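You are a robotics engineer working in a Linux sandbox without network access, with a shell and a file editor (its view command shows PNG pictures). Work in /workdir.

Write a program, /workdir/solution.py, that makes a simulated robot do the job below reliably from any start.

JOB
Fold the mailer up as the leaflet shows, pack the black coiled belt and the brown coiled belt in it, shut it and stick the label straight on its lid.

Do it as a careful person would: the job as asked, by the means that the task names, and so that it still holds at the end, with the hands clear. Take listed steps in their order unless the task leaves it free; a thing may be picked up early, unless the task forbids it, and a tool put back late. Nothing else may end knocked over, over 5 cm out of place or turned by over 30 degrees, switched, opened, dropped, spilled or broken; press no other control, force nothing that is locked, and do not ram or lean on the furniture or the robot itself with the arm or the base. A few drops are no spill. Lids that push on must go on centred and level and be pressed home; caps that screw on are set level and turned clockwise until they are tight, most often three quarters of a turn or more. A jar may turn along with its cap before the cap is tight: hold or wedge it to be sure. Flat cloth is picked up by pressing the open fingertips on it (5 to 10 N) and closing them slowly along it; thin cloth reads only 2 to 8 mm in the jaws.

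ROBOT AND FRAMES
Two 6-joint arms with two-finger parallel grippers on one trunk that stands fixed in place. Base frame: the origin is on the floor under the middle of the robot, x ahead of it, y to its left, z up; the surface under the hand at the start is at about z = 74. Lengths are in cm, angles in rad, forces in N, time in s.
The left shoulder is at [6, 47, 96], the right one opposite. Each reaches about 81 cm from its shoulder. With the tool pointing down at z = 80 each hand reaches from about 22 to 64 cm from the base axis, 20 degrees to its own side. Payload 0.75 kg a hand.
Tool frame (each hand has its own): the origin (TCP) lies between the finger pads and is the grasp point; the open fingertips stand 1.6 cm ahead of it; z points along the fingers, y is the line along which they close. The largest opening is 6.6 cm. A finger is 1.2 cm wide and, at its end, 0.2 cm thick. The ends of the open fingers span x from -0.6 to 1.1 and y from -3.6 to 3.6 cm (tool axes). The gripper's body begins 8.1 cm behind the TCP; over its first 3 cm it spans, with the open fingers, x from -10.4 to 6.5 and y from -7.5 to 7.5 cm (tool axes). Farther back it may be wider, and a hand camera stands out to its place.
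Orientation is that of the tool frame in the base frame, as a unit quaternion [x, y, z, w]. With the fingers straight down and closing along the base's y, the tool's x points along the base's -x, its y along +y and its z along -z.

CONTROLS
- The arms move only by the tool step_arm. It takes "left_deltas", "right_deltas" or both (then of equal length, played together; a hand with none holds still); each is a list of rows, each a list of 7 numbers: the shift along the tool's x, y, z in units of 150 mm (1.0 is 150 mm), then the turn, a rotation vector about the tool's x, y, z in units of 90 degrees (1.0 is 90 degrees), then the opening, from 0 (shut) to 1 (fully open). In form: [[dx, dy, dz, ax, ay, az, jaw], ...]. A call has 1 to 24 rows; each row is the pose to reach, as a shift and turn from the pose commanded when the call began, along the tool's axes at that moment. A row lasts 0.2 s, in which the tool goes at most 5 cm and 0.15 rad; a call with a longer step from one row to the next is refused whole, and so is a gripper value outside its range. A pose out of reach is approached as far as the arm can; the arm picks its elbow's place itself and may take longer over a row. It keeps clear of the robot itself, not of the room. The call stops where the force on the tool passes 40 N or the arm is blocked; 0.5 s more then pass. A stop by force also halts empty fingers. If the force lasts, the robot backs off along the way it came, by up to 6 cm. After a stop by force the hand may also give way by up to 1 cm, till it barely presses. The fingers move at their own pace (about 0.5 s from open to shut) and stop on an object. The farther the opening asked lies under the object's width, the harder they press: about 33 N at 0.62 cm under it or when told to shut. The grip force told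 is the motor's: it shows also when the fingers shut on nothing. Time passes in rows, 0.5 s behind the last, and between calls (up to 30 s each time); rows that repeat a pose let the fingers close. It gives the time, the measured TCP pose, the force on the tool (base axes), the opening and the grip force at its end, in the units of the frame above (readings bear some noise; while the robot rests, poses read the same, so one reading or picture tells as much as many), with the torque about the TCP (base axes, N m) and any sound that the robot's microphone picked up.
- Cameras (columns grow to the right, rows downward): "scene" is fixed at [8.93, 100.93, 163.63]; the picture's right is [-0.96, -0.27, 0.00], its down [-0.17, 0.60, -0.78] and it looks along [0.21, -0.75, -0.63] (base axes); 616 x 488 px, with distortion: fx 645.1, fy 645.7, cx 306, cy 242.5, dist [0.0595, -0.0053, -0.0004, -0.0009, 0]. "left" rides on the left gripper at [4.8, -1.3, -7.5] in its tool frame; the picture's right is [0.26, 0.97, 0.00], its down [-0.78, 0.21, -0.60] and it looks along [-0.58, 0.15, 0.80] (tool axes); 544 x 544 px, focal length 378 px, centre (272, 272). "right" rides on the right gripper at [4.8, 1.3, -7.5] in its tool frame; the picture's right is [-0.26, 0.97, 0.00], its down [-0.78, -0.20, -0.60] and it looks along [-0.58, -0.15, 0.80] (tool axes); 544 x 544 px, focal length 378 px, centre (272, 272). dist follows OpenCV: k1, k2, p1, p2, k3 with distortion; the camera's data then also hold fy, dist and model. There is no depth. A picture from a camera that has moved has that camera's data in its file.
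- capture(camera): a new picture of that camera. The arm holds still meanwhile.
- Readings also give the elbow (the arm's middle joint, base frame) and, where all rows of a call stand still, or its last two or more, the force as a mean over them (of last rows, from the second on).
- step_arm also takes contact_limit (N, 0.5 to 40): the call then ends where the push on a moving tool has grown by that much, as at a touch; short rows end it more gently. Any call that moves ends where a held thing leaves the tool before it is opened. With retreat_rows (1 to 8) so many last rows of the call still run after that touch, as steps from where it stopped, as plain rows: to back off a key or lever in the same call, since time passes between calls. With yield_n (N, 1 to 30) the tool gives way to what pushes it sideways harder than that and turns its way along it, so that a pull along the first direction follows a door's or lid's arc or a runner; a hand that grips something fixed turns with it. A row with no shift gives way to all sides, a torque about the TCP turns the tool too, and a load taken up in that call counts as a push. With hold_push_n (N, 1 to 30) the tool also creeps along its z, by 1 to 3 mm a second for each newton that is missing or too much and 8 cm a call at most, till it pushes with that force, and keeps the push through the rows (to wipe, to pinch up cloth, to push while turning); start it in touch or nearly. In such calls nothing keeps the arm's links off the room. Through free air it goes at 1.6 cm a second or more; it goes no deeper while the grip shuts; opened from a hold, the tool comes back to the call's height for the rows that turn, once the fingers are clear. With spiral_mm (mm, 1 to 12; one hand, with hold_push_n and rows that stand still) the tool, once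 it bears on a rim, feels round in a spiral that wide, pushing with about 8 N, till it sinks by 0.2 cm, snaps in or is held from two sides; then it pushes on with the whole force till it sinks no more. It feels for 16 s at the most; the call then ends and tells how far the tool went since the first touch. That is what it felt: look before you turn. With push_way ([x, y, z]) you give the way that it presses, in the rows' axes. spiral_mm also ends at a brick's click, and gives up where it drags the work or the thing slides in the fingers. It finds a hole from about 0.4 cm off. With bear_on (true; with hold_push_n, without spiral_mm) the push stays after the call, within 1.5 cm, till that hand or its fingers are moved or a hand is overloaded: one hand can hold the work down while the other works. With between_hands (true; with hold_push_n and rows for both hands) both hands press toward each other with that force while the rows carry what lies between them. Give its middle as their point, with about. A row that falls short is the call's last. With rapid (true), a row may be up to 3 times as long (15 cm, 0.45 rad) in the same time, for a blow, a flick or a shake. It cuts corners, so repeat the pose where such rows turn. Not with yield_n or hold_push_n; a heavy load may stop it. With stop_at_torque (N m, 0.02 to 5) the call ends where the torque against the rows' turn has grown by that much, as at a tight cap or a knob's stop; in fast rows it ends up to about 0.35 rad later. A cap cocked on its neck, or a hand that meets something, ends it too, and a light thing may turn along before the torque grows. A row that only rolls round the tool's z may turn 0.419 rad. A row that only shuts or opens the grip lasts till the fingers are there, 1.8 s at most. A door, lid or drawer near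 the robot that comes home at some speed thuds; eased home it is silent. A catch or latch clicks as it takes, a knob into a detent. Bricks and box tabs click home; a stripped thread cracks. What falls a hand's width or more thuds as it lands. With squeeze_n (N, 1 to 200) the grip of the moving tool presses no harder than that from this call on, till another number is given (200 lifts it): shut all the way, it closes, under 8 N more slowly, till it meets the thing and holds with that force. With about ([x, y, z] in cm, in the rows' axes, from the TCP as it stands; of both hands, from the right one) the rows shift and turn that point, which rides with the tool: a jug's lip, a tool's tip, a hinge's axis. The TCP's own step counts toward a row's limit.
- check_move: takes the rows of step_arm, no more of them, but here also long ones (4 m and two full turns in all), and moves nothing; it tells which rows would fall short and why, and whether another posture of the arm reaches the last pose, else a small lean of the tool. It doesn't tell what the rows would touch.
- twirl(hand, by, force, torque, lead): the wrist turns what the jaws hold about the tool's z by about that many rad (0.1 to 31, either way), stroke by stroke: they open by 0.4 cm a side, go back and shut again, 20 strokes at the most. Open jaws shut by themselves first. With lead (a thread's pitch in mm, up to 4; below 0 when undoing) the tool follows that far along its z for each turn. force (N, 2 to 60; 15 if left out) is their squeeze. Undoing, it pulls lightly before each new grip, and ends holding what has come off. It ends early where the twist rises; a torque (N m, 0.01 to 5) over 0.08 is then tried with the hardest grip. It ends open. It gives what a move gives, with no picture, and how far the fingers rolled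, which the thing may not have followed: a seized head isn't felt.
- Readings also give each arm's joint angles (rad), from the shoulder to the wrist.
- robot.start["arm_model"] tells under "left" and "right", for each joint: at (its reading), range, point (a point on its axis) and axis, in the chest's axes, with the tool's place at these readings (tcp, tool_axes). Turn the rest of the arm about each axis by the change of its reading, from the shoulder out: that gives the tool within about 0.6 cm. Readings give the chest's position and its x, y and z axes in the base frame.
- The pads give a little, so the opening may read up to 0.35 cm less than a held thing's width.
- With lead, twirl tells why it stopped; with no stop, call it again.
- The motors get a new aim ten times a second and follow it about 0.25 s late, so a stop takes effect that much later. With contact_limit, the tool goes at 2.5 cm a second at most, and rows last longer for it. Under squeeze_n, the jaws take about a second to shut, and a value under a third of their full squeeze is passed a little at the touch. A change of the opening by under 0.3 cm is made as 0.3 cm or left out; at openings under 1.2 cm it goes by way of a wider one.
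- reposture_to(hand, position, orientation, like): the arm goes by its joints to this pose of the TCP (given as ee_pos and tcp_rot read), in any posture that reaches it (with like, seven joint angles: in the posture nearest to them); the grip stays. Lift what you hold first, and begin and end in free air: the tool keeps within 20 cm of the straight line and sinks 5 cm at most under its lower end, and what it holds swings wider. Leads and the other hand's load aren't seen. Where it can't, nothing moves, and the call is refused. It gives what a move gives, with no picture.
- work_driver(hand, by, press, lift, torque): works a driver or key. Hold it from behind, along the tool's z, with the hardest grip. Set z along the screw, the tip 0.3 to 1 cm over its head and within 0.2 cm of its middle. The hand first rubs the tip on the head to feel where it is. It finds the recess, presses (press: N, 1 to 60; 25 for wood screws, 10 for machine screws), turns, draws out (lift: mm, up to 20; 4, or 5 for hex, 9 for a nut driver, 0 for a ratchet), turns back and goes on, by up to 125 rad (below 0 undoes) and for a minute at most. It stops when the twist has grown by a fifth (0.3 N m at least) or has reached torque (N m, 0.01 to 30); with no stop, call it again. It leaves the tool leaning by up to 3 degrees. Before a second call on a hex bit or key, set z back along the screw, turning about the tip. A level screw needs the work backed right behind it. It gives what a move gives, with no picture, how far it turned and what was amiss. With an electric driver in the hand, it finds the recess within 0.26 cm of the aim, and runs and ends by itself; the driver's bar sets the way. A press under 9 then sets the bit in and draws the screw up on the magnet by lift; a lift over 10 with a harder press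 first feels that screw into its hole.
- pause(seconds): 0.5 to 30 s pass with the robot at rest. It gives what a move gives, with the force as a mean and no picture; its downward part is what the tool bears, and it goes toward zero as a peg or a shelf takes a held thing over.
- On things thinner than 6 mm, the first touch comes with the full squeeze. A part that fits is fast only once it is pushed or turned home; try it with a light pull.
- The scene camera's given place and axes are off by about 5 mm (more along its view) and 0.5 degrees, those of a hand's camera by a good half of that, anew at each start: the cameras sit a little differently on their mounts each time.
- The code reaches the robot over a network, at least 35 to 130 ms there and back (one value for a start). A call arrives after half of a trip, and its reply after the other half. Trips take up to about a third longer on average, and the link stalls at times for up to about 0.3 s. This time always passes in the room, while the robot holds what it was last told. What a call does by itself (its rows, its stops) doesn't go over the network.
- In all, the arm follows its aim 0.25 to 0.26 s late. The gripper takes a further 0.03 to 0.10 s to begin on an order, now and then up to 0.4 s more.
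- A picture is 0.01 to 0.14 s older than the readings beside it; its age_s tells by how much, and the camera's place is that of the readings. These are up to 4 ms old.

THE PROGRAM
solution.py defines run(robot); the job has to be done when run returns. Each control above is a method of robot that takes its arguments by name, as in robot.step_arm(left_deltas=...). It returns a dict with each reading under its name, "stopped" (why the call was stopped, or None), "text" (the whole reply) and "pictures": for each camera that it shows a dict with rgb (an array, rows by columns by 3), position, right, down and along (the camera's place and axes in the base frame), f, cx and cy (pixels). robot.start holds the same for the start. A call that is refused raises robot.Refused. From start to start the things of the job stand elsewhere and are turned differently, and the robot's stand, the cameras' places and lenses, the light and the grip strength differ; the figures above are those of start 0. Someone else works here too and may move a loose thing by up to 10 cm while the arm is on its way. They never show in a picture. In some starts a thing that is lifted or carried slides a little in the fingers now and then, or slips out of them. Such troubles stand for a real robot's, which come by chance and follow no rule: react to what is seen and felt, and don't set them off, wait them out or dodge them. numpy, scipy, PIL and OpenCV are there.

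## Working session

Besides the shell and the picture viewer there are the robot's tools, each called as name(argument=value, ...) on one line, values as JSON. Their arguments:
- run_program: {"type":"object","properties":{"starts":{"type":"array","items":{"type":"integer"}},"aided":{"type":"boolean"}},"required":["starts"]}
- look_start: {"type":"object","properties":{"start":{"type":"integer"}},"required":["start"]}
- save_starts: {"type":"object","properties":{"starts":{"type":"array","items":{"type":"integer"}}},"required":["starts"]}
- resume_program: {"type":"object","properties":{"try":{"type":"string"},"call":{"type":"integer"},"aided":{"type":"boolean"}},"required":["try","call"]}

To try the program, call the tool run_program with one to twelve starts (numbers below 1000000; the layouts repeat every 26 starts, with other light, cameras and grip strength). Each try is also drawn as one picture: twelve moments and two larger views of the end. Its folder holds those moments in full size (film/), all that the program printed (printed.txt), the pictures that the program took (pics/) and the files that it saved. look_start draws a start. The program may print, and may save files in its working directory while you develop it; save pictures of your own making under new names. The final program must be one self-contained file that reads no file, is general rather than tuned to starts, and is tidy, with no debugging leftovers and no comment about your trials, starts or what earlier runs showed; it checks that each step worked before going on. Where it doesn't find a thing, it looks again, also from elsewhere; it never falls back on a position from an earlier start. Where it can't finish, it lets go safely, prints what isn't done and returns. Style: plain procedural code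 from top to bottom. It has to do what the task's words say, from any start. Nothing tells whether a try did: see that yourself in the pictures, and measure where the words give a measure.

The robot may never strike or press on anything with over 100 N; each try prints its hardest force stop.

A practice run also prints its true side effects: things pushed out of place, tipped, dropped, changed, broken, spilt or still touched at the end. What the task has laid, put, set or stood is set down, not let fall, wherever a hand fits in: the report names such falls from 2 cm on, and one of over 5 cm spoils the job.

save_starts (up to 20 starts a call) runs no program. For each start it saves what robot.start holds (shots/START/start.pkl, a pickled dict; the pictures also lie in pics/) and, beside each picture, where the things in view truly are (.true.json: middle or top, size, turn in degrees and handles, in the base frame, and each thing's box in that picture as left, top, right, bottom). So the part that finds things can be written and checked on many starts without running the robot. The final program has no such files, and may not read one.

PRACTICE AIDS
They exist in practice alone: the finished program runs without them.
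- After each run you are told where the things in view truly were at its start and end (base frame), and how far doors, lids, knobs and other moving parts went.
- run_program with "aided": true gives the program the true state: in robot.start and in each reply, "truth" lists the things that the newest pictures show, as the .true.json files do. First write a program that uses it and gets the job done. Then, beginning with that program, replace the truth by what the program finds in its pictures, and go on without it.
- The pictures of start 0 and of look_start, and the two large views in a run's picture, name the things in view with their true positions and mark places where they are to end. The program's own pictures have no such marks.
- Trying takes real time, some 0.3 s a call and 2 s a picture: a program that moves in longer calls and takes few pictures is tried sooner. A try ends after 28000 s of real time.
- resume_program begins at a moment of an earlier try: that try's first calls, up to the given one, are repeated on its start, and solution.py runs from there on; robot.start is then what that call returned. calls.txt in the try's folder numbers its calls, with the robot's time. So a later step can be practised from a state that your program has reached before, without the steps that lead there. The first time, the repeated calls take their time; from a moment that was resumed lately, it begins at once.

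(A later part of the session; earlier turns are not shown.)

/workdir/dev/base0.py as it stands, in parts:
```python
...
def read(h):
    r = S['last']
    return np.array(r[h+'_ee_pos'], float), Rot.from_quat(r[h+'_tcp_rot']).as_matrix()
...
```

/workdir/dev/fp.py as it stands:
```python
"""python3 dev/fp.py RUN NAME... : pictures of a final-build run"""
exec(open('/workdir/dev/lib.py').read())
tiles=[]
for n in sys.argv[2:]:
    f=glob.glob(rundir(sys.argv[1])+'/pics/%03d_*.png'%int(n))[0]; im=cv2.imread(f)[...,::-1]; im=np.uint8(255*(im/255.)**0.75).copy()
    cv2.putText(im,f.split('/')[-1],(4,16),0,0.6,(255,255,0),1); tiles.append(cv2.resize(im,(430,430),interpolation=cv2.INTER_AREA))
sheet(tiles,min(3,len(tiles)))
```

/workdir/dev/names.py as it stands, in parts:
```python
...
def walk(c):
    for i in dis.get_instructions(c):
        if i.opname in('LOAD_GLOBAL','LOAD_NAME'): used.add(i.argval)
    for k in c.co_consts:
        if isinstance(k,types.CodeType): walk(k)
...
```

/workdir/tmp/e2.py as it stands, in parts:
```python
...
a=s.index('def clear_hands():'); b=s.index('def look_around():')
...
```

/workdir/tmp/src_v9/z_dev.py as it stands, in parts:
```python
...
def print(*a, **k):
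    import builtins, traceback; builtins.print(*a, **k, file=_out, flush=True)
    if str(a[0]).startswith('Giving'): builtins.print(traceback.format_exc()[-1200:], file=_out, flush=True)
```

View /workdir/tmp/s.png

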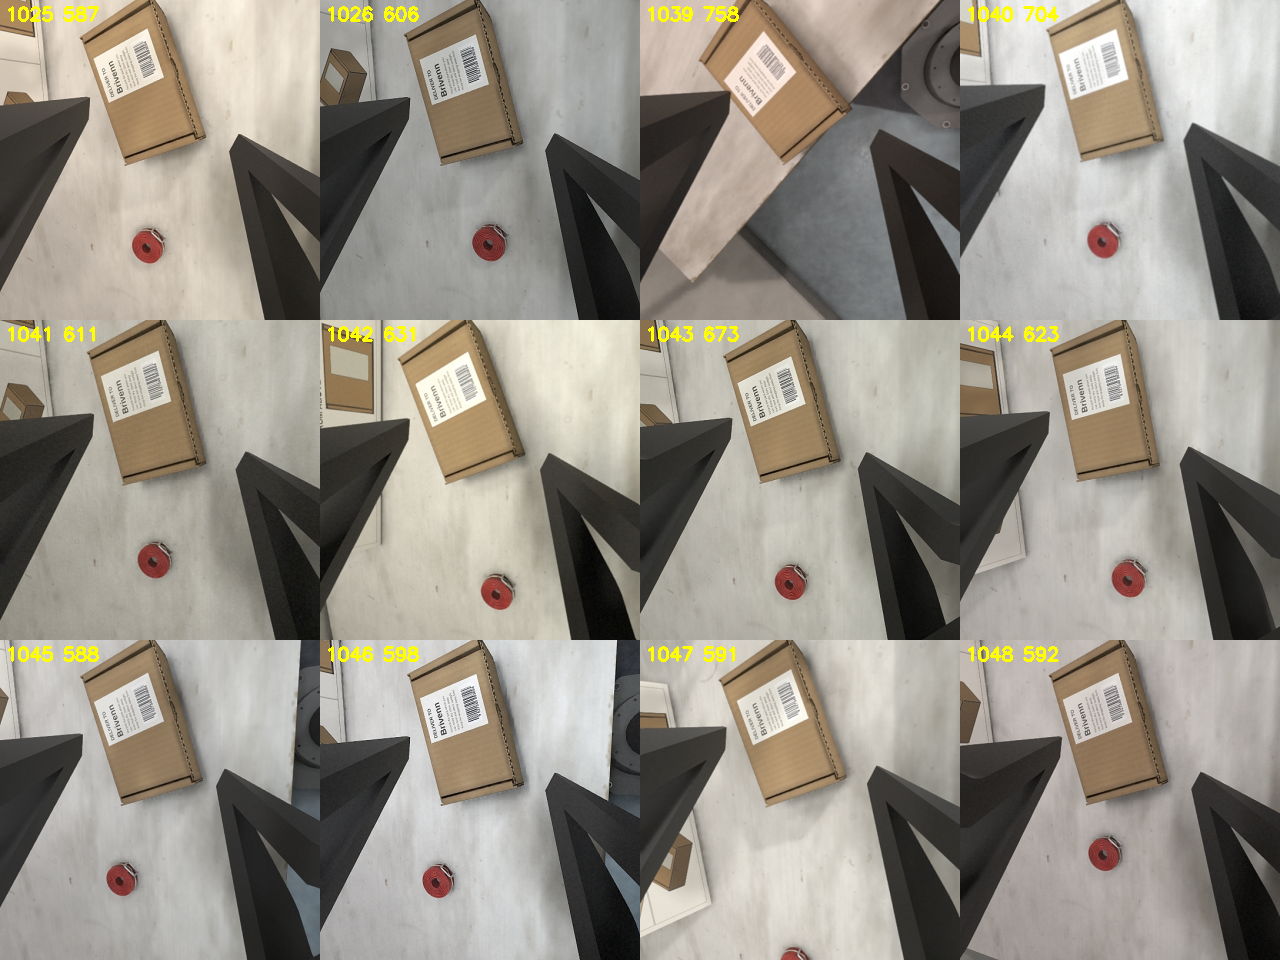

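View /workdir/tmp/s2.png

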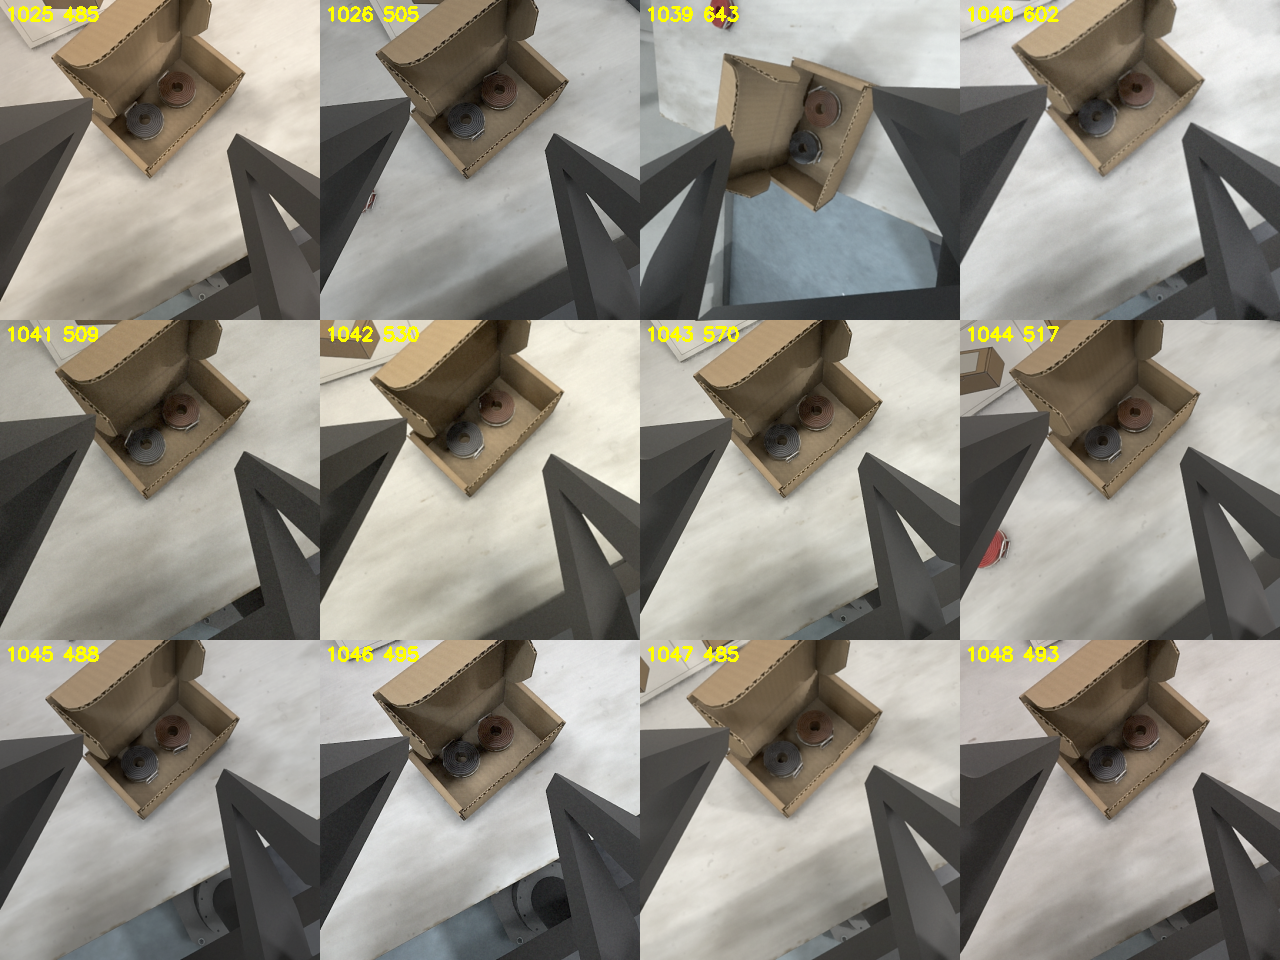

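```bash
cd /workdir && cmp solution.py tmp/final_v2.py && python3 - <<'EOF'
import ast,re
src=open('solution.py').read(); t=ast.parse(src)
print([l.strip() for l in src.splitlines() if '#' in l and '-----' not in l])
print([l.strip() for l in src.splitlines() if re.search(r'\b(open|pickle|truth|print|import|getattr|globals|sleep)\b\s*[\(\[ ]',l) and '"""' not in l])
docs=[ast.get_docstring(n) for n in ast.walk(t) if isinstance(n,(ast.FunctionDef,ast.ClassDef)) and ast.get_docstring(n)]
print(len(docs), [d for d in docs if re.search(r'\b(trial|start|starts|run|runs|earlier|practice|simulat\w*|tuned|layout\w*|debug\w*)\b',d)])
# locals that are set but never read
for f in ast.walk(t):
    if isinstance(f,ast.FunctionDef):
        st={n.id for n in ast.walk(f) if isinstance(n,ast.Name) and isinstance(n.ctx,ast.Store)}
        ld={n.id for n in ast.walk(f) if isinstance(n,ast.Name) and isinstance(n.ctx,ast.Load)}
        args={a.arg for a in f.args.args}
        if (st|args)-ld-{'_'}: print('unused in',f.name,(st|args)-ld-{'_'})
keys=set(re.findall(r"S\['(\w+)'\]",src))
print({k:len(re.findall(r"'%s'"%k,src)) for k in keys})
print(re.findall(r'\n\n\n\n',src), src[-60:].__repr__())
EOF
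cat src/h_pack.py
```

```text
["# A hand's true place and axes, its opening, and the force that it is to exert (base frame).", "# A state is a row of numbers: the mailer's place, its creases' angles, and a small shift of each picture.", 'LABEL_AIM = LABEL_PLACE + [0.35, 0.6, 0]  # where the hand lays the label so that it ends at its place']
['import copy', 'import re', 'from collections import namedtuple', 'import cv2', 'import numpy as np', 'from scipy.ndimage import distance_transform_edt, map_coordinates', 'from scipy.optimize import least_squares, minimize', 'from scipy.spatial import cKDTree', 'from scipy.spatial.transform import Rotation', "print(f'Trying to {what}: {trouble}')", 'print(f\'Giving up: {trouble}.  Not done: {", ".join(what for what, _ in steps)}.\')']
130 ['At the start and after a stop the robot aims at about where the hand is.', "Poses that run the lower finger under the label's free end, lift it, pinch it and peel the label up."]
{'flat': 2, 'locked': 11, 'stuck': 2, 'laid': 2, 'room': 6, 'inside': 5, 'failed': 3, 'rehearsal': 21, 'tries': 3, 'floor': 7, 'reply': 8, 'peeled': 5, 'placed': 2, 'left': 24, 'label': 14, 'clicks': 5, 'effort': 26, 'right': 29, 'robot': 7, 'white': 5, 'edge': 6, 'fold': 14, 'ajar': 6, 'box': 26, 'leaflet': 2, 'belts': 20}
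[] "the label back', put_back_label, 'right')\n    clear_hands()\n"
# ---------------------------------------------------------------- the belts

GRASP_HEIGHT, PACKING_LEAN, FETCHING_LEANS = 0.8, 25, (25, -30, -48)


def grasp_pose(place, grasp, jaw):
    """The fingers on either side of a belt on the table; a grasp is a heading and a lean of the wrist away from it."""
    heading, lean = grasp
    ahead = np.array([cos(heading), sin(heading), 0])
    R = frame(ahead * sin(lean) - Z * cos(lean), np.cross(ahead, Z))
    return Pose(np.array([*place, TABLE + GRASP_HEIGHT]) + 0.6 * sin(lean) * ahead - R @ tip_in_tool(jaw, 0), R, jaw)


def best_grasp(h, places, leans, buckle=None):
    """The cost of the best grasp for all these places, off the buckle and unlike those that failed, and that grasp."""
    measure, choices = crowding(h), []
    for lean in leans:
        for heading in range(-180, 180, 10):
            poses = [raised(grasp_pose(place, (heading, lean), 1.0), z) for place in places for z in (2, 6, 12)]
            off_buckle = 0 if buckle is None else 15 * sin(heading - buckle) ** 4 + sin(heading - buckle) ** 2
            ease = lack(slack(h, *stacked(poses)).min(), 0.4)
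            habit = (lean != PACKING_LEAN) + 1.5 * sum(cos(heading - old) > 0.75 for old in S['failed'])
            choices.append((measure(poses).sum() + off_buckle + 10 * ease + habit, (heading, lean)))
    return min(choices)


def measure_belt(view, place):
    """Where a belt lies exactly, if it is near a place, else None."""
    outward = np.array([[cos(a), sin(a), 0] for a in range(0, 360, 8)])
    far = outward[:, :2] @ (place - view['place'][:2]) > 0
    rim = BELT_RADIUS * outward + np.where(far, BELT_HEIGHT, 0.2)[:, None] * Z
    shift, shows = fit_outline([view], rim, -outward, [*place, TABLE], np.eye(3), (2, 2, 0, 0))
    return place + shift[:2] if shows > 0.55 else None


def find_buckle(view, place):
    """The way in which a belt's buckle, a straight bar beside the coil, points."""
    bar = np.stack([*np.meshgrid(np.arange(2.68, 3.2, 0.06), np.arange(-1.2, 1.3, 0.1)), np.full((25, 9), 1.6)], -1)

    def contrast(shape, heading):
        strips = sample(view['grey'], project(view, placed(shape, [*place, np.radians(heading)])))
        return abs(np.median(np.diff(np.log(strips + 15), axis=1), 0)).sum()
    arc = bar - bar[..., 1:2] ** 2 / (2 * BELT_RADIUS) * X
    return max(range(0, 360, 3), key=lambda heading: contrast(bar, heading) - 0.4 * contrast(arc, heading))


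def sight_belt(h, colour):
    """Find a belt afresh from nearby, else from farther off, else anywhere.  Returns where its buckle points."""
    was = S['belts'][colour]
    for distance in (28, 42, None):
        target = np.array([*was, TABLE + BELT_HEIGHT])
        views = [watch(h, target, np.array([-0.1, 0, 1]), distance)] if distance else overview(S['effort'])
        found = find_belts(views).get(colour)
        if found is not None:
            place = measure_belt(views[0], found) if distance == 28 else None
            S['belts'][colour] = found if place is None else place
            if place is None or np.linalg.norm(place - was) > 4:
                raise Trouble(f'the {colour} belt has moved')
            return find_buckle(views[0], place)
    raise Trouble(f'the {colour} belt is nowhere to be seen')


def holds_belt(h):
    return 4.5 < gap(h) < 6


def pick_up_belt(h, colour, leans, *later):
    """Take a belt across its round sides; the grasp, which is returned, also has to suit the later places."""
    buckle = sight_belt(h, colour)
    map_room(without=[colour])
    grasp = best_grasp(h, [S['belts'][colour], *later], leans, buckle)[1]
    if slack(h, *grasp_pose(S['belts'][colour], grasp, 1.0)[:2]) < -0.1:
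        raise Trouble(f'the {colour} belt lies out of reach')
    S['failed'].append(grasp[0])
    travel(h, raised(drawn_back(grasp_pose(S['belts'][colour], grasp, 1.0), 5), 3))
    place = measure_belt(look(h), S['belts'][colour])
    if place is None:
        raise Trouble(f'the {colour} belt has moved')
    move(step=1, **{h: [raised(grasp_pose(place, grasp, 1.0), z) for z in (3, 0)]})
    move(rest=3, **{h: grasp_pose(place, grasp, 0.65)})
    S[h].update(holds='belt', took=S[h]['goal'])
    if not holds_belt(h):
        raise Trouble(f'missed the {colour} belt')
    move(step=1, **{h: raised(S[h]['goal'], 3.5)})
    S['failed'] = []
    return grasp


def set_down_belt(h, pose):
    if not holds_belt(h):
        raise Trouble('a belt has slipped from the fingers')
    move(step=0.5, **{h: pose})
    move(rest=2, **{h: pose._replace(jaw=gap(h) / GAP + 0.14)})
    S[h]['holds'] = None


def put_back_belt(h):
    """Set a belt down where it was taken, if the hand still has it."""
    if holds_belt(h):
        travel(h, raised(S[h]['took'], 3.5))
        set_down_belt(h, S[h]['took'])
    S[h]['holds'] = None
    move(**{h: S[h]['goal']._replace(jaw=max(S[h]['goal'].jaw, 0.9))})


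def hand_for(places, leans):
    """The hand that can best carry a belt between these places."""
    return min(HANDS, key=lambda h: best_grasp(h, places, leans)[0] + (h == 'right'))


def handy(colour):
    """Whether a belt can be taken where it lies with the grasp that packing needs."""
    map_room(without=[colour])
    cost = min(best_grasp(h, [S['belts'][colour]], [PACKING_LEAN])[0] for h in HANDS)
    map_room()
    note('handy', cost)
    return cost < 6


def parking_place(colour, busy):
    """The nearest place for a belt that is well reached and well clear of the busy area and of everything else."""
    here, stay = S['belts'][colour], handy(colour)
    map_room(without=[colour])
    h, places = hand_for([here], FETCHING_LEANS), np.vstack([[*here, TABLE], MAP[::4, ::4].reshape(-1, 3)])
    costs = (lack(busy.query(places[:, :2])[0], 6.5) + lack(room_gap(places), 7.5) + lack(edge_gap(places), 8)
             + lack(48, abs(places[:, 1])) + lack(places[:, 0], 28)
             + 0.02 * np.linalg.norm(places[:, :2] - here, axis=1))
    costs += np.r_[0 if stay else np.inf, 4 + 100 * lack(slack(h, places[1:] + 3 * Z, DOWN), 0.3)]
    best = min(np.argsort(costs)[:12], key=lambda k: costs[k] + best_grasp(h, [here, places[k, :2]], FETCHING_LEANS)[0])
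    map_room()
    return places[best, :2]


def move_belt(colour, place):
    map_room(without=[colour])
    h = hand_for([S['belts'][colour], place], FETCHING_LEANS)
    end = grasp_pose(place, pick_up_belt(h, colour, FETCHING_LEANS, place), 0.65)
    travel(h, raised(end, 3.5))
    set_down_belt(h, end)
    S['belts'][colour] = place
    lift_off(h, 6)
    map_room()
    park(h)


def busy_area():
    """All that the mailer and the hands will sweep close to the table if the belts to be packed are out of the way."""
    map_room(without=TO_PACK)
    need = rehearse([(fold_mailer,), (make_room_to_finish,), (shut_mailer, 'left')], sliding=True)
    points = np.vstack([mailer_points(), *need['card'], *(hand_points(pose) for h in HANDS for pose in need[h][::2])])
    map_room()
    return cKDTree(undersides([points[points[:, 2] < TABLE + BELT_HEIGHT + 1.2]])[:, :2])


def packing_pose(h, y):
    """A belt rests on the floor, so far to the left; the hand keeps in front of the wings."""
    y = y * SIDE[h]
    return at(h, [1.3, y, CARD + GRASP_HEIGHT + 0.3], leaning(-PACKING_LEAN - 1, -2.9 * y, -90), 0.65)


def lower_into_mailer(h, y):
    pose = packing_pose(h, y)
    travel(h, raised(drawn_back(pose, 6), 3))
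    move(step=1, **{h: [drawn_back(pose, 6), drawn_back(pose, 1.5)]})


def belts_inside(view):
    """The belts that a picture shows in the open mailer, each with how far to the left it lies."""
    ring = np.array([[r * cos(a), r * sin(a), CARD + BELT_HEIGHT] for a in range(0, 360, 15) for r in (1.2, 2.1)])
    places = np.mgrid[-2.5:2.6:0.5, -5.5:5.6:0.25, :1].reshape(3, -1).T
    rings = placed(places[:, None] + ring, S['box'])
    red, green, blue = np.log(sample_rgb(view, project(view, rings)) + 15).transpose(2, 0, 1)
    hues = {'black': red - blue < 0.18, 'brown': red - green > 0.08 + 0.66 * (green - blue)}
    shares = {colour: (hue * (steepness(view, rings) > 0)).mean(1) for colour, hue in hues.items()}
    note('shares', {colour: round(share.max(), 2) for colour, share in shares.items()})
    return {colour: places[share.argmax(), 1] for colour, share in shares.items() if share.max() > 0.6}


def look_inside(h):
    S['inside'] = belts_inside(observe(h)[0])
    note('inside', S['inside'])
    park(h)


def pack_belt(colour):
    if S['effort']:
        look_inside('left')
    if colour not in S['inside']:
        if not handy(colour):
            move_belt(colour, parking_place(colour, cKDTree(undersides([mailer_points()])[:, :2])))
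        map_room(without=[colour])
        h = hand_for([S['belts'][colour]], [PACKING_LEAN])
        y = 3.1 * SIDE[h]
        for first in S['inside'].values():
            y = -np.copysign(np.clip(6.4 - abs(first), 3.35, 4.2), first)
        pick_up_belt(h, colour, [PACKING_LEAN])
        lower_into_mailer(h, y)
        set_down_belt(h, packing_pose(h, y))
        out = drawn_back(S[h]['goal'], 6)
        move(step=1, **{h: [out, raised(out, 2)]})
        look_inside(h)
```

```bash
cd /workdir && ls runs/115_start1043/pics | grep png | sort -n | awk -F_ '$1>40 && $1<140' | tr '\n' ' '; echo; ls runs/115_start1040/pics | grep png | sort -n | awk -F_ '$1>480 && $1<600' | tr '\n' ' '; echo; sed -n '44,100p' runs/115_start1043/calls.txt | awk '{printf "%s:%s:%s ", $1,$2,substr($4,1,3)}'
```

```text
043_left.png 045_left.png 048_right.png 051_right.png 053_right.png 058_left.png 062_left.png 077_left.png 079_left.png 093_right.png 095_right.png 099_left.png 101_left.png 105_left.png 113_right.png 116_right.png 119_left.png 122_left.png 125_left.png 127_left.png 
484_left.png 488_left.png 490_left.png 494_left.png 496_left.png 498_left.png 500_left.png 511_right.png 514_right.png 517_left.png 519_left.png 522_left.png 524_left.png 527_left.png 530_left.png 532_left.png 534_left.png 536_left.png 539_right.png 541_right.png 543_right.png 551_right.png 554_right.png 557_left.png 559_left.png 562_left.png 564_left.png 568_left.png 570_left.png 582_left.png 585_left.png 588_left.png 592_left.png 
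44:63.4:cap 45:64.8:ste 46:95.5:rep 47:99.6:ste 48:99.6:cap 49:107.2:ste 50:111.3:ste 51:111.4:cap 52:113.8:ste 53:115.3:ste 54:116.7:ste 55:118.1:ste 56:120.0:ste 57:121.2:ste 58:122.7:ste 59:129.5:ste 60:132.0:ste 61:150.1:ste 62:150.2:cap 63:157.2:ste 64:157.2:cap 65:159.4:ste 66:160.9:ste 67:161.9:ste 68:163.3:ste 69:167.1:ste 70:168.7:ste 71:169.5:rep 72:170.9:ste 73:176.4:ste 74:177.9:ste 75:178.0:cap 76:181.4:ste 77:181.4:cap 78:188.2:ste 79:190.7:ste 80:190.8:cap 81:195.1:ste 82:195.2:cap 83:203.2:ste 84:208.4:ste 85:208.4:cap 86:209.9:ste 87:213.1:ste 88:214.5:ste 89:215.9:ste 90:221.4:ste 91:223.0:ste 92:223.0:cap 93:226.3:ste 94:226.4:cap 95:233.4:ste 96:236.0:ste 97:236.0:cap 98:239.4:ste 99:239.4:cap 100:245.3:ste 
```

```bash
cd /workdir && python3 dev/fp.py 115_start1043 51 53 77 79 99 101 && cp tmp/s.png tmp/s2.png && python3 dev/fp.py 115_start1040 498 500 511 522 524 536
```

```text
(no output)
```

View /workdir/tmp/s2.png

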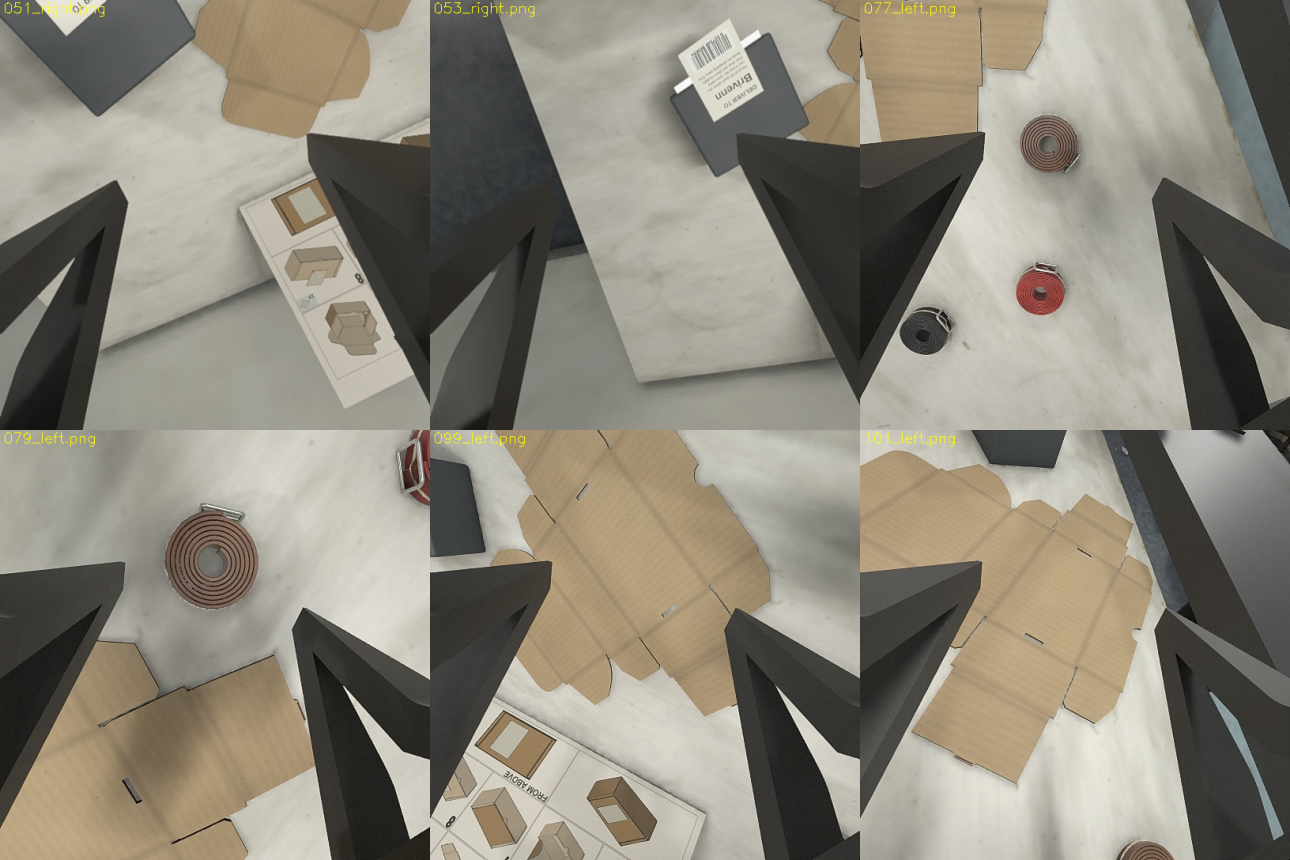

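View /workdir/tmp/s.png

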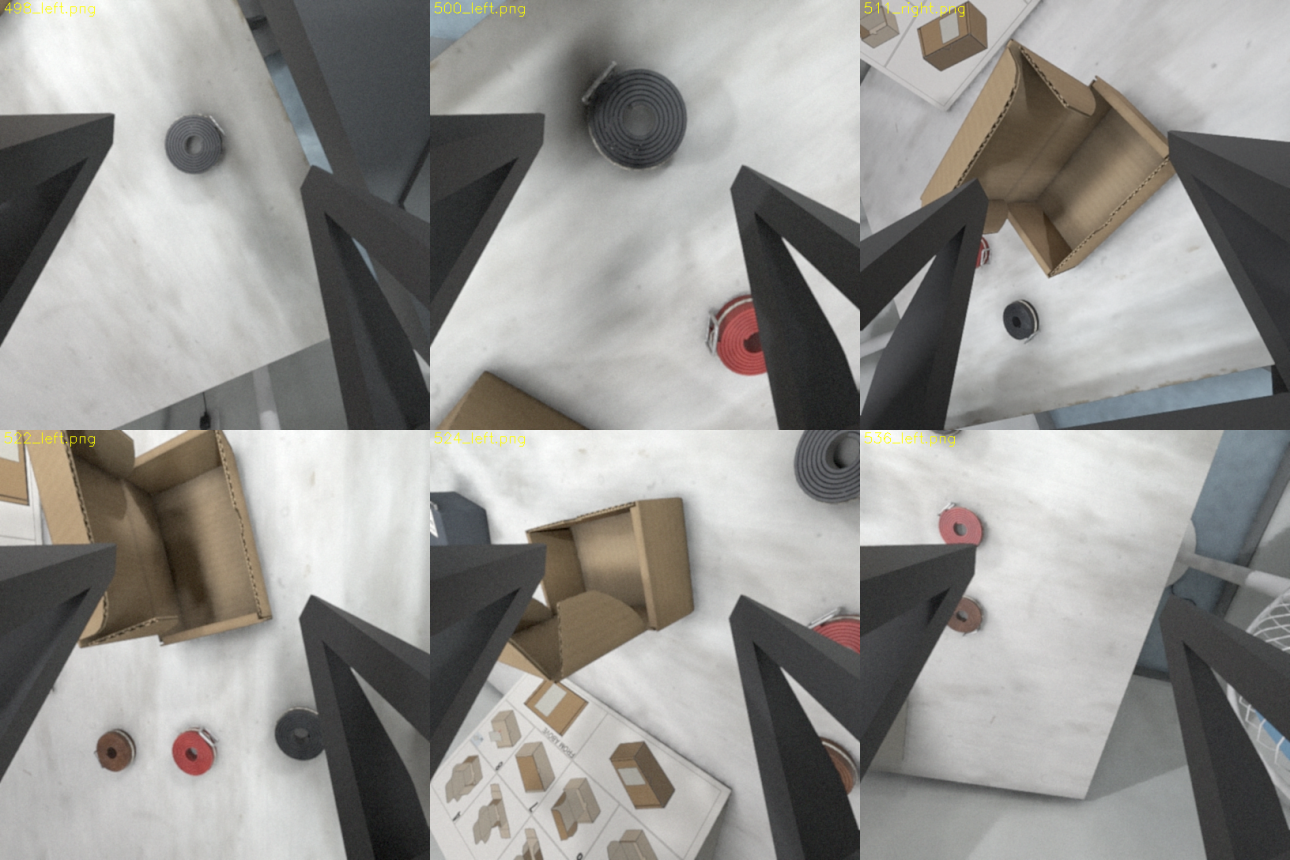

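run_program(starts=[1049,1050,1053,1054,1055,1056,1057,1059,1061,1062,1063,1064], aided=false)

```text
start 1049: the program ran to its end; ended at 1690 s after 631 calls; force stops 0; side effects: none; picture: runs/116_start1049/film.png
truly, at the start (base frame, cm): mailer middle [35.7, 5.9, 74.1], turned -94.0 degrees; coiled belt middle [57.9, 30.3, 74.9], turned -62.0 degrees; mailer inside top [36.1, 5.9, 74.3], turned -94.0 degrees; coiled belt middle [61.2, 15.0, 74.9], turned -19.0 degrees; label middle [32.1, -29.2, 81.5], turned -97.0 degrees; mailer left inner wall middle [36.8, 24.2, 74.1], turned to -0.0 degrees (shut 90.0, open 0.0); mailer left wall top middle [36.6, 21.0, 74.1], turned to -0.0 degrees (shut 90.0, open 0.0); coiled belt middle [43.4, 30.8, 74.9], turned -130.0 degrees; mailer left outer wall middle [36.4, 17.7, 74.1], turned to -0.0 degrees (shut 90.0, open 0.0); mailer left back ear middle [44.3, 16.2, 74.1], turned to 0.0 degrees (shut 90.0, open 0.0); mailer left front ear middle [28.4, 17.2, 74.1], turned to -0.0 degrees (shut 90.0, open 0.0); mailer left lid wing middle [52.4, 14.8, 74.1], turned to 0.0 degrees (shut 90.0, open 0.0); mailer back wall middle [43.8, 5.4, 74.1], turned to -0.0 degrees (shut 90.0, open 0.0); mailer right front ear middle [27.1, -4.3, 74.1], turned to -0.0 degrees (shut 90.0, open 0.0); mailer right wall top middle [34.8, -9.1, 74.1], turned to -0.0 degrees (shut 90.0, open 0.0); mailer right outer wall middle [35.0, -5.8, 74.1], turned to -0.0 degrees (shut 90.0, open 0.0)
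truly, at the end (base frame, cm): label middle [41.8, 7.2, 80.0], turned -75.0 degrees; label feeder middle [36.4, -29.7, 77.7], turned -97.0 degrees; mailer left wall top middle [39.3, 17.5, 80.0], turned to 93.4 degrees (shut 90.0, open 0.0); coiled belt middle [43.4, 30.8, 74.9], turned -130.0 degrees; mailer left outer wall middle [39.2, 17.8, 77.1], turned to 89.5 degrees (shut 90.0, open 0.0); mailer left inner wall middle [39.4, 17.1, 77.1], turned to 85.9 degrees (shut 90.0, open 0.0); mailer left lid wing middle [39.7, 16.4, 77.7], turned to 97.2 degrees (shut 90.0, open 0.0); mailer lid middle [41.5, 9.2, 79.8], turned to 91.5 degrees (shut 90.0, open 0.0); mailer front wall middle [36.4, 7.9, 77.1], turned to 89.3 degrees (shut 90.0, open 0.0); mailer tuck flap middle [36.7, 8.0, 77.0], turned to 88.1 degrees (shut 90.0, open 0.0); mailer back wall middle [46.3, 10.5, 77.1], turned to 91.2 degrees (shut 90.0, open 0.0); floor fan vanes middle [37.6, 77.2, 99.0], turned to 0.0 degrees (shut 0.0, open 180.0); mailer right wall top middle [43.6, 1.0, 80.0], turned to 94.6 degrees (shut 90.0, open 0.0); mailer right lid wing middle [43.4, 2.1, 77.7], turned to 99.2 degrees (shut 90.0, open 0.0)
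truly, parts that move: mailer left inner wall turns from 90 (shut) to 0 (open) degrees: -0 at the start, -0 to 109.4 on the way, 85.9 at the end; mailer left wall top turns from 90 (shut) to 0 (open) degrees: -0 at the start, -0.2 to 94.9 on the way, 93.4 at the end; mailer left outer wall turns from 90 (shut) to 0 (open) degrees: -0 at the start, -0.7 to 91.3 on the way, 89.5 at the end; mailer left back ear turns from 90 (shut) to 0 (open) degrees: 0 at the start, -66.8 to 145.4 on the way, 89.5 at the end; mailer left front ear turns from 90 (shut) to 0 (open) degrees: -0 at the start, -19.6 to 141.1 on the way, 89.4 at the end; mailer left lid wing turns from 90 (shut) to 0 (open) degrees: 0 at the start, 0 to 163.6 on the way, 97.2 at the end; mailer back wall turns from 90 (shut) to 0 (open) degrees: -0 at the start, -0 to 142.7 on the way, 91.2 at the end; mailer right front ear turns from 90 (shut) to 0 (open) degrees: -0 at the start, -19.6 to 133.8 on the way, 89.4 at the end
Trying to stand the front wall up: pry front wall did not work
Trying to pack the brown belt: missed the brown belt
Trying to pack the brown belt: the brown belt has moved

start 1050: the program ran to its end; ended at 1416 s after 543 calls; force stops 0; side effects: none; picture: runs/116_start1050/film.png
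truly, at the start (base frame, cm): mailer middle [35.2, 0.5, 74.1], turned -118.0 degrees; coiled belt middle [58.6, 22.7, 74.9], turned 33.0 degrees; mailer inside top [35.5, 0.3, 74.3], turned -118.0 degrees; coiled belt middle [30.9, 26.8, 74.9], turned 33.0 degrees; label middle [56.8, -32.9, 81.5], turned -73.0 degrees; mailer right outer wall middle [29.6, -9.9, 74.1], turned to -0.0 degrees (shut 90.0, open 0.0); mailer right back ear middle [37.1, -12.7, 74.1], turned to 0.0 degrees (shut 90.0, open 0.0); mailer right wall top middle [28.0, -12.8, 74.1], turned to -0.0 degrees (shut 90.0, open 0.0); mailer right inner wall middle [26.5, -15.6, 74.1], turned to -0.0 degrees (shut 90.0, open 0.0); mailer back wall middle [42.3, -3.4, 74.1], turned to -0.0 degrees (shut 90.0, open 0.0); mailer right lid wing middle [44.6, -15.8, 74.1], turned to 0.0 degrees (shut 90.0, open 0.0); mailer front wall middle [28.1, 4.3, 74.1], turned to 0.0 degrees (shut 90.0, open 0.0); mailer lid middle [49.3, -7.1, 74.1], turned to -0.0 degrees (shut 90.0, open 0.0); mailer left front ear middle [33.3, 13.7, 74.1], turned to -0.0 degrees (shut 90.0, open 0.0); mailer left outer wall middle [40.8, 10.9, 74.1], turned to -0.0 degrees (shut 90.0, open 0.0); mailer left wall top middle [42.4, 13.8, 74.1], turned to -0.0 degrees (shut 90.0, open 0.0)
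truly, at the end (base frame, cm): label middle [43.2, 4.8, 80.0], turned -65.0 degrees; mailer left wall top middle [39.1, 14.4, 80.1], turned to 86.7 degrees (shut 90.0, open 0.0); mailer left outer wall middle [39.0, 14.7, 77.1], turned to 89.5 degrees (shut 90.0, open 0.0); coiled belt middle [48.4, 30.8, 74.9], turned -130.0 degrees; mailer left inner wall middle [39.3, 14.1, 77.2], turned to 92.6 degrees (shut 90.0, open 0.0); mailer left lid wing middle [39.7, 13.4, 77.7], turned to 99.7 degrees (shut 90.0, open 0.0); mailer lid middle [42.6, 6.7, 79.8], turned to 91.4 degrees (shut 90.0, open 0.0); mailer front wall middle [37.9, 4.5, 77.1], turned to 89.2 degrees (shut 90.0, open 0.0); mailer tuck flap middle [38.2, 4.7, 77.0], turned to 88.1 degrees (shut 90.0, open 0.0); mailer back wall middle [47.2, 8.8, 77.1], turned to 91.2 degrees (shut 90.0, open 0.0); label feeder middle [60.9, -31.7, 77.7], turned -73.0 degrees
truly, parts that move: mailer right outer wall turns from 90 (shut) to 0 (open) degrees: -0 at the start, -11.3 to 90.4 on the way, 89.6 at the end; mailer right back ear turns from 90 (shut) to 0 (open) degrees: 0 at the start, -17.9 to 151.8 on the way, 89.5 at the end; mailer right wall top turns from 90 (shut) to 0 (open) degrees: -0 at the start, -0.6 to 99.4 on the way, 94.6 at the end; mailer right inner wall turns from 90 (shut) to 0 (open) degrees: -0 at the start, -0 to 109.8 on the way, 84.6 at the end; mailer back wall turns from 90 (shut) to 0 (open) degrees: -0 at the start, -0 to 102.7 on the way, 91.2 at the end; mailer right lid wing turns from 90 (shut) to 0 (open) degrees: 0 at the start, -0.5 to 166.4 on the way, 98.8 at the end; mailer front wall turns from 90 (shut) to 0 (open) degrees: 0 at the start, 0 to 145.5 on the way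, 89.2 at the end; mailer lid turns from 90 (shut) to 0 (open) degrees: -0 at the start, -9.3 to 91.5 on the way, 91.4 at the end

start 1053: the program ran to its end; ended at 1493 s after 556 calls; force stops 0; side effects: none; picture: runs/116_start1053/film.png
truly, at the start (base frame, cm): mailer middle [35.5, 10.7, 74.1], turned -108.0 degrees; coiled belt middle [27.7, 33.9, 74.9], turned 91.0 degrees; mailer inside top [35.9, 10.6, 74.3], turned -108.0 degrees; coiled belt middle [63.2, 28.2, 74.9], turned -100.0 degrees; label middle [57.7, -28.1, 81.5], turned -106.0 degrees; mailer right inner wall middle [30.0, -6.7, 74.1], turned to -0.0 degrees (shut 90.0, open 0.0); mailer right wall top middle [31.0, -3.6, 74.1], turned to -0.0 degrees (shut 90.0, open 0.0); mailer left inner wall middle [41.1, 28.2, 74.1], turned to -0.0 degrees (shut 90.0, open 0.0); mailer left wall top middle [40.1, 25.1, 74.1], turned to -0.0 degrees (shut 90.0, open 0.0); mailer right outer wall middle [32.0, -0.5, 74.1], turned to -0.0 degrees (shut 90.0, open 0.0); mailer right back ear middle [39.9, -1.9, 74.1], turned to 0.0 degrees (shut 90.0, open 0.0); mailer left outer wall middle [39.1, 22.0, 74.1], turned to -0.0 degrees (shut 90.0, open 0.0); mailer left front ear middle [31.2, 23.4, 74.1], turned to -0.0 degrees (shut 90.0, open 0.0); coiled belt middle [48.4, 35.8, 74.9], turned -130.0 degrees; mailer right lid wing middle [47.9, -3.5, 74.1], turned to 0.0 degrees (shut 90.0, open 0.0); mailer right front ear middle [24.7, 2.9, 74.1], turned to -0.0 degrees (shut 90.0, open 0.0)
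truly, at the end (base frame, cm): label middle [42.1, 4.9, 80.0], turned -70.0 degrees; mailer left wall top middle [38.8, 15.4, 80.0], turned to 90.7 degrees (shut 90.0, open 0.0); mailer left outer wall middle [38.7, 15.8, 77.1], turned to 89.5 degrees (shut 90.0, open 0.0); coiled belt middle [48.4, 35.8, 74.9], turned -130.0 degrees; mailer left lid wing middle [39.3, 14.4, 77.7], turned to 100.0 degrees (shut 90.0, open 0.0); mailer lid middle [41.7, 7.4, 79.8], turned to 91.5 degrees (shut 90.0, open 0.0); mailer front wall middle [36.8, 5.7, 77.1], turned to 89.3 degrees (shut 90.0, open 0.0); mailer tuck flap middle [37.1, 5.8, 77.0], turned to 88.1 degrees (shut 90.0, open 0.0); mailer back wall middle [46.5, 9.1, 77.1], turned to 91.2 degrees (shut 90.0, open 0.0); label feeder middle [61.9, -29.2, 77.7], turned -106.0 degrees; mailer right wall top middle [44.5, -0.6, 80.0], turned to 94.7 degrees (shut 90.0, open 0.0)
truly, parts that move: mailer right inner wall turns from 90 (shut) to 0 (open) degrees: -0 at the start, -0 to 109.4 on the way, 84.5 at the end; mailer right wall top turns from 90 (shut) to 0 (open) degrees: -0 at the start, -0.7 to 99.9 on the way, 94.7 at the end; mailer left inner wall turns from 90 (shut) to 0 (open) degrees: -0 at the start, -0 to 109.6 on the way, 88.6 at the end; mailer left wall top turns from 90 (shut) to 0 (open) degrees: -0 at the start, -0.7 to 95.4 on the way, 90.7 at the end; mailer right outer wall turns from 90 (shut) to 0 (open) degrees: -0 at the start, -10.9 to 90.5 on the way, 89.6 at the end; mailer right back ear turns from 90 (shut) to 0 (open) degrees: 0 at the start, -17.5 to 151.9 on the way, 89.5 at the end; mailer left outer wall turns from 90 (shut) to 0 (open) degrees: -0 at the start, -1 to 90.9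 on the way, 89.5 at the end; mailer left front ear turns from 90 (shut) to 0 (open) degrees: -0 at the start, -24.4 to 138.9 on the way, 89.4 at the end

start 1054: the program ran to its end; ended at 1690 s after 624 calls; force stops 0; side effects: none; picture: runs/116_start1054/film.png
truly, at the start (base frame, cm): mailer middle [32.5, 7.7, 74.1], turned -115.0 degrees; coiled belt middle [52.5, 46.4, 74.9], turned 90.0 degrees; mailer inside top [32.8, 7.6, 74.3], turned -115.0 degrees; coiled belt middle [53.4, 19.2, 74.9], turned 160.0 degrees; label middle [51.4, -16.2, 81.5], turned -68.0 degrees; coiled belt middle [43.4, 40.8, 74.9], turned -130.0 degrees; mailer right outer wall middle [27.5, -3.0, 74.1], turned to -0.0 degrees (shut 90.0, open 0.0); mailer right wall top middle [26.2, -6.0, 74.1], turned to -0.0 degrees (shut 90.0, open 0.0); mailer left inner wall middle [40.1, 24.3, 74.1], turned to -0.0 degrees (shut 90.0, open 0.0); mailer right back ear middle [35.2, -5.3, 74.1], turned to 0.0 degrees (shut 90.0, open 0.0); mailer right inner wall middle [24.8, -8.9, 74.1], turned to -0.0 degrees (shut 90.0, open 0.0); mailer left wall top middle [38.8, 21.4, 74.1], turned to -0.0 degrees (shut 90.0, open 0.0); mailer back wall middle [39.8, 4.3, 74.1], turned to -0.0 degrees (shut 90.0, open 0.0); mailer left front ear middle [29.7, 20.8, 74.1], turned to -0.0 degrees (shut 90.0, open 0.0); mailer front wall middle [25.1, 11.1, 74.1], turned to 0.0 degrees (shut 90.0, open 0.0); mailer left outer wall middle [37.4, 18.5, 74.1], turned to -0.0 degrees (shut 90.0, open 0.0)
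truly, at the end (base frame, cm): label middle [40.9, 7.1, 80.0], turned -63.0 degrees; mailer left wall top middle [36.1, 17.1, 80.0], turned to 93.2 degrees (shut 90.0, open 0.0); coiled belt middle [43.4, 40.8, 74.9], turned -130.0 degrees; mailer left outer wall middle [35.9, 17.4, 77.1], turned to 89.5 degrees (shut 90.0, open 0.0); mailer left inner wall middle [36.2, 16.7, 77.1], turned to 86.1 degrees (shut 90.0, open 0.0); mailer left lid wing middle [36.7, 16.0, 77.7], turned to 100.6 degrees (shut 90.0, open 0.0); mailer lid middle [40.0, 9.5, 79.8], turned to 91.5 degrees (shut 90.0, open 0.0); mailer back wall middle [44.5, 11.8, 77.1], turned to 91.2 degrees (shut 90.0, open 0.0); mailer front wall middle [35.3, 7.1, 77.1], turned to 89.3 degrees (shut 90.0, open 0.0); mailer tuck flap middle [35.6, 7.3, 77.0], turned to 88.1 degrees (shut 90.0, open 0.0); label feeder middle [55.4, -14.6, 77.7], turned -68.0 degrees; mailer right wall top middle [43.8, 1.9, 80.0], turned to 94.7 degrees (shut 90.0, open 0.0); mailer right inner wall middle [43.7, 2.2, 77.1], turned to 84.6 degrees (shut 90.0, open 0.0)
truly, parts that move: mailer right outer wall turns from 90 (shut) to 0 (open) degrees: -0 at the start, -7.9 to 90.4 on the way, 89.6 at the end; mailer right wall top turns from 90 (shut) to 0 (open) degrees: -0 at the start, -0.6 to 98.6 on the way, 94.7 at the end; mailer left inner wall turns from 90 (shut) to 0 (open) degrees: -0 at the start, -0 to 109.8 on the way, 86.1 at the end; mailer right back ear turns from 90 (shut) to 0 (open) degrees: 0 at the start, -14.5 to 153.6 on the way, 89.5 at the end; mailer right inner wall turns from 90 (shut) to 0 (open) degrees: -0 at the start, -0 to 109.2 on the way, 84.6 at the end; mailer left wall top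 turns from 90 (shut) to 0 (open) degrees: -0 at the start, -1 to 95.4 on the way, 93.2 at the end; mailer back wall turns from 90 (shut) to 0 (open) degrees: -0 at the start, -0 to 102.5 on the way, 91.2 at the end; mailer left front ear turns from 90 (shut) to 0 (open) degrees: -0 at the start, -27.9 to 138.1 on the way, 89.4 at the end

start 1055: the program ran to its end; ended at 1731 s after 671 calls; force stops 0; side effects: none; picture: runs/116_start1055/film.png
truly, at the start (base frame, cm): mailer middle [29.9, 9.2, 74.1], turned -71.0 degrees; mailer inside top [30.3, 9.3, 74.3], turned -71.0 degrees; coiled belt middle [56.6, 23.1, 74.9], turned 23.0 degrees; label middle [37.6, -23.8, 81.5], turned -61.0 degrees; mailer right outer wall middle [33.7, -2.0, 74.1], turned to -0.0 degrees (shut 90.0, open 0.0); mailer right wall top middle [34.8, -5.1, 74.1], turned to -0.0 degrees (shut 90.0, open 0.0); mailer right inner wall middle [35.8, -8.1, 74.1], turned to -0.0 degrees (shut 90.0, open 0.0); mailer right back ear middle [40.9, 1.6, 74.1], turned to 0.0 degrees (shut 90.0, open 0.0); mailer right front ear middle [25.8, -3.5, 74.1], turned to -0.0 degrees (shut 90.0, open 0.0); mailer back wall middle [37.6, 11.8, 74.1], turned to -0.0 degrees (shut 90.0, open 0.0); label feeder middle [41.3, -21.7, 77.7], turned -61.0 degrees; mailer right lid wing middle [48.3, 5.1, 74.1], turned to 0.0 degrees (shut 90.0, open 0.0); mailer front wall middle [22.2, 6.6, 74.1], turned to 0.0 degrees (shut 90.0, open 0.0); coiled belt middle [43.4, 40.8, 74.9], turned -130.0 degrees; mailer lid middle [45.1, 14.4, 74.1], turned to -0.0 degrees (shut 90.0, open 0.0); mailer left back ear middle [33.9, 22.0, 74.1], turned to 0.0 degrees (shut 90.0, open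 0.0)
truly, at the end (base frame, cm): label middle [42.6, 5.5, 80.0], turned -70.0 degrees; mailer left wall top middle [38.7, 15.7, 80.0], turned to 93.5 degrees (shut 90.0, open 0.0); coiled belt middle [43.4, 40.8, 74.9], turned -130.0 degrees; label feeder middle [41.3, -21.7, 77.7], turned -61.0 degrees; mailer left outer wall middle [38.6, 16.0, 77.1], turned to 89.5 degrees (shut 90.0, open 0.0); mailer left lid wing middle [39.3, 14.7, 77.7], turned to 99.3 degrees (shut 90.0, open 0.0); mailer lid middle [41.8, 7.7, 79.8], turned to 91.5 degrees (shut 90.0, open 0.0); mailer front wall middle [36.9, 5.9, 77.1], turned to 89.2 degrees (shut 90.0, open 0.0); mailer tuck flap middle [37.2, 6.0, 77.0], turned to 88.1 degrees (shut 90.0, open 0.0); mailer back wall middle [46.5, 9.5, 77.1], turned to 91.2 degrees (shut 90.0, open 0.0); mailer right wall top middle [44.7, -0.2, 80.0], turned to 94.8 degrees (shut 90.0, open 0.0)
truly, parts that move: mailer right outer wall turns from 90 (shut) to 0 (open) degrees: -0 at the start, -8.3 to 90.4 on the way, 89.6 at the end; mailer right wall top turns from 90 (shut) to 0 (open) degrees: -0 at the start, -0.4 to 98.7 on the way, 94.8 at the end; mailer right inner wall turns from 90 (shut) to 0 (open) degrees: -0 at the start, -0.3 to 109.6 on the way, 84.5 at the end; mailer right back ear turns from 90 (shut) to 0 (open) degrees: 0 at the start, -15 to 153.9 on the way, 89.5 at the end; mailer right front ear turns from 90 (shut) to 0 (open) degrees: -0 at the start, -27.9 to 131.8 on the way, 89.4 at the end; mailer back wall turns from 90 (shut) to 0 (open) degrees: -0 at the start, -0 to 102 on the way, 91.2 at the end; mailer right lid wing turns from 90 (shut) to 0 (open) degrees: 0 at the start, -0.8 to 167.9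 on the way, 99.8 at the end; mailer front wall turns from 90 (shut) to 0 (open) degrees: 0 at the start, 0 to 146.9 on the way, 89.2 at the end
Trying to put the brown belt aside: missed the brown belt
Trying to put the brown belt aside: the brown belt has moved
Trying to put the brown belt aside: the brown belt has moved

start 1056: the program ran to its end; ended at 1572 s after 597 calls; force stops 0; side effects: none; picture: runs/116_start1056/film.png
truly, at the start (base frame, cm): mailer middle [33.0, -4.0, 74.1], turned -86.0 degrees; coiled belt middle [28.6, 34.5, 74.9], turned 44.0 degrees; mailer inside top [33.4, -4.0, 74.3], turned -86.0 degrees; coiled belt middle [37.9, 41.9, 74.9], turned 134.0 degrees; label middle [45.4, -30.7, 81.5], turned -123.0 degrees; mailer front wall middle [25.0, -4.5, 74.1], turned to 0.0 degrees (shut 90.0, open 0.0); mailer right front ear middle [25.7, -15.2, 74.1], turned to -0.0 degrees (shut 90.0, open 0.0); mailer left front ear middle [24.4, 6.2, 74.1], turned to -0.0 degrees (shut 90.0, open 0.0); mailer right outer wall middle [33.8, -15.8, 74.1], turned to -0.0 degrees (shut 90.0, open 0.0); mailer back wall middle [41.1, -3.5, 74.1], turned to -0.0 degrees (shut 90.0, open 0.0); mailer left outer wall middle [32.3, 7.8, 74.1], turned to -0.0 degrees (shut 90.0, open 0.0); mailer right wall top middle [34.0, -19.1, 74.1], turned to -0.0 degrees (shut 90.0, open 0.0); mailer right back ear middle [41.6, -14.2, 74.1], turned to 0.0 degrees (shut 90.0, open 0.0); mailer left wall top middle [32.0, 11.0, 74.1], turned to -0.0 degrees (shut 90.0, open 0.0); mailer left back ear middle [40.3, 7.2, 74.1], turned to 0.0 degrees (shut 90.0, open 0.0); mailer right inner wall middle [34.2, -22.3, 74.1], turned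 to -0.0 degrees (shut 90.0, open 0.0)
truly, at the end (base frame, cm): label middle [41.9, 5.0, 80.0], turned -77.0 degrees; coiled belt middle [43.4, 30.8, 74.9], turned -130.0 degrees; mailer left wall top middle [39.4, 15.3, 80.0], turned to 93.5 degrees (shut 90.0, open 0.0); label feeder middle [49.0, -33.0, 77.7], turned -123.0 degrees; mailer left outer wall middle [39.3, 15.6, 77.1], turned to 89.5 degrees (shut 90.0, open 0.0); mailer left inner wall middle [39.5, 14.9, 77.1], turned to 85.8 degrees (shut 90.0, open 0.0); mailer left lid wing middle [39.8, 14.2, 77.7], turned to 98.4 degrees (shut 90.0, open 0.0); mailer lid middle [41.4, 7.0, 79.8], turned to 91.5 degrees (shut 90.0, open 0.0); mailer front wall middle [36.3, 5.8, 77.1], turned to 89.3 degrees (shut 90.0, open 0.0); mailer tuck flap middle [36.6, 5.9, 77.0], turned to 88.1 degrees (shut 90.0, open 0.0); mailer back wall middle [46.3, 8.2, 77.1], turned to 91.2 degrees (shut 90.0, open 0.0); floor fan vanes middle [37.6, 77.2, 99.0], turned to 0.0 degrees (shut 0.0, open 180.0); mailer right wall top middle [43.3, -1.3, 80.0], turned to 94.0 degrees (shut 90.0, open 0.0)
truly, parts that move: mailer front wall turns from 90 (shut) to 0 (open) degrees: 0 at the start, 0 to 143.4 on the way, 89.3 at the end; mailer right front ear turns from 90 (shut) to 0 (open) degrees: -0 at the start, -19.5 to 136.8 on the way, 89.4 at the end; mailer left front ear turns from 90 (shut) to 0 (open) degrees: -0 at the start, -19.5 to 142.3 on the way, 89.4 at the end; mailer right outer wall turns from 90 (shut) to 0 (open) degrees: -0 at the start, -7.8 to 90.4 on the way, 89.6 at the end; mailer back wall turns from 90 (shut) to 0 (open) degrees: -0 at the start, -0 to 142.7 on the way, 91.2 at the end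; mailer left outer wall turns from 90 (shut) to 0 (open) degrees: -0 at the start, -0.7 to 90.8 on the way, 89.5 at the end; mailer right wall top turns from 90 (shut) to 0 (open) degrees: -0 at the start, -1 to 98.9 on the way, 94 at the end; mailer right back ear turns from 90 (shut) to 0 (open) degrees: 0 at the start, -13.8 to 149 on the way, 89.5 at the end
Trying to lock the right wall: lift side wall did not work

start 1057: the program ran to its end; ended at 1538 s after 577 calls; force stops 0; side effects: none; picture: runs/116_start1057/film.png
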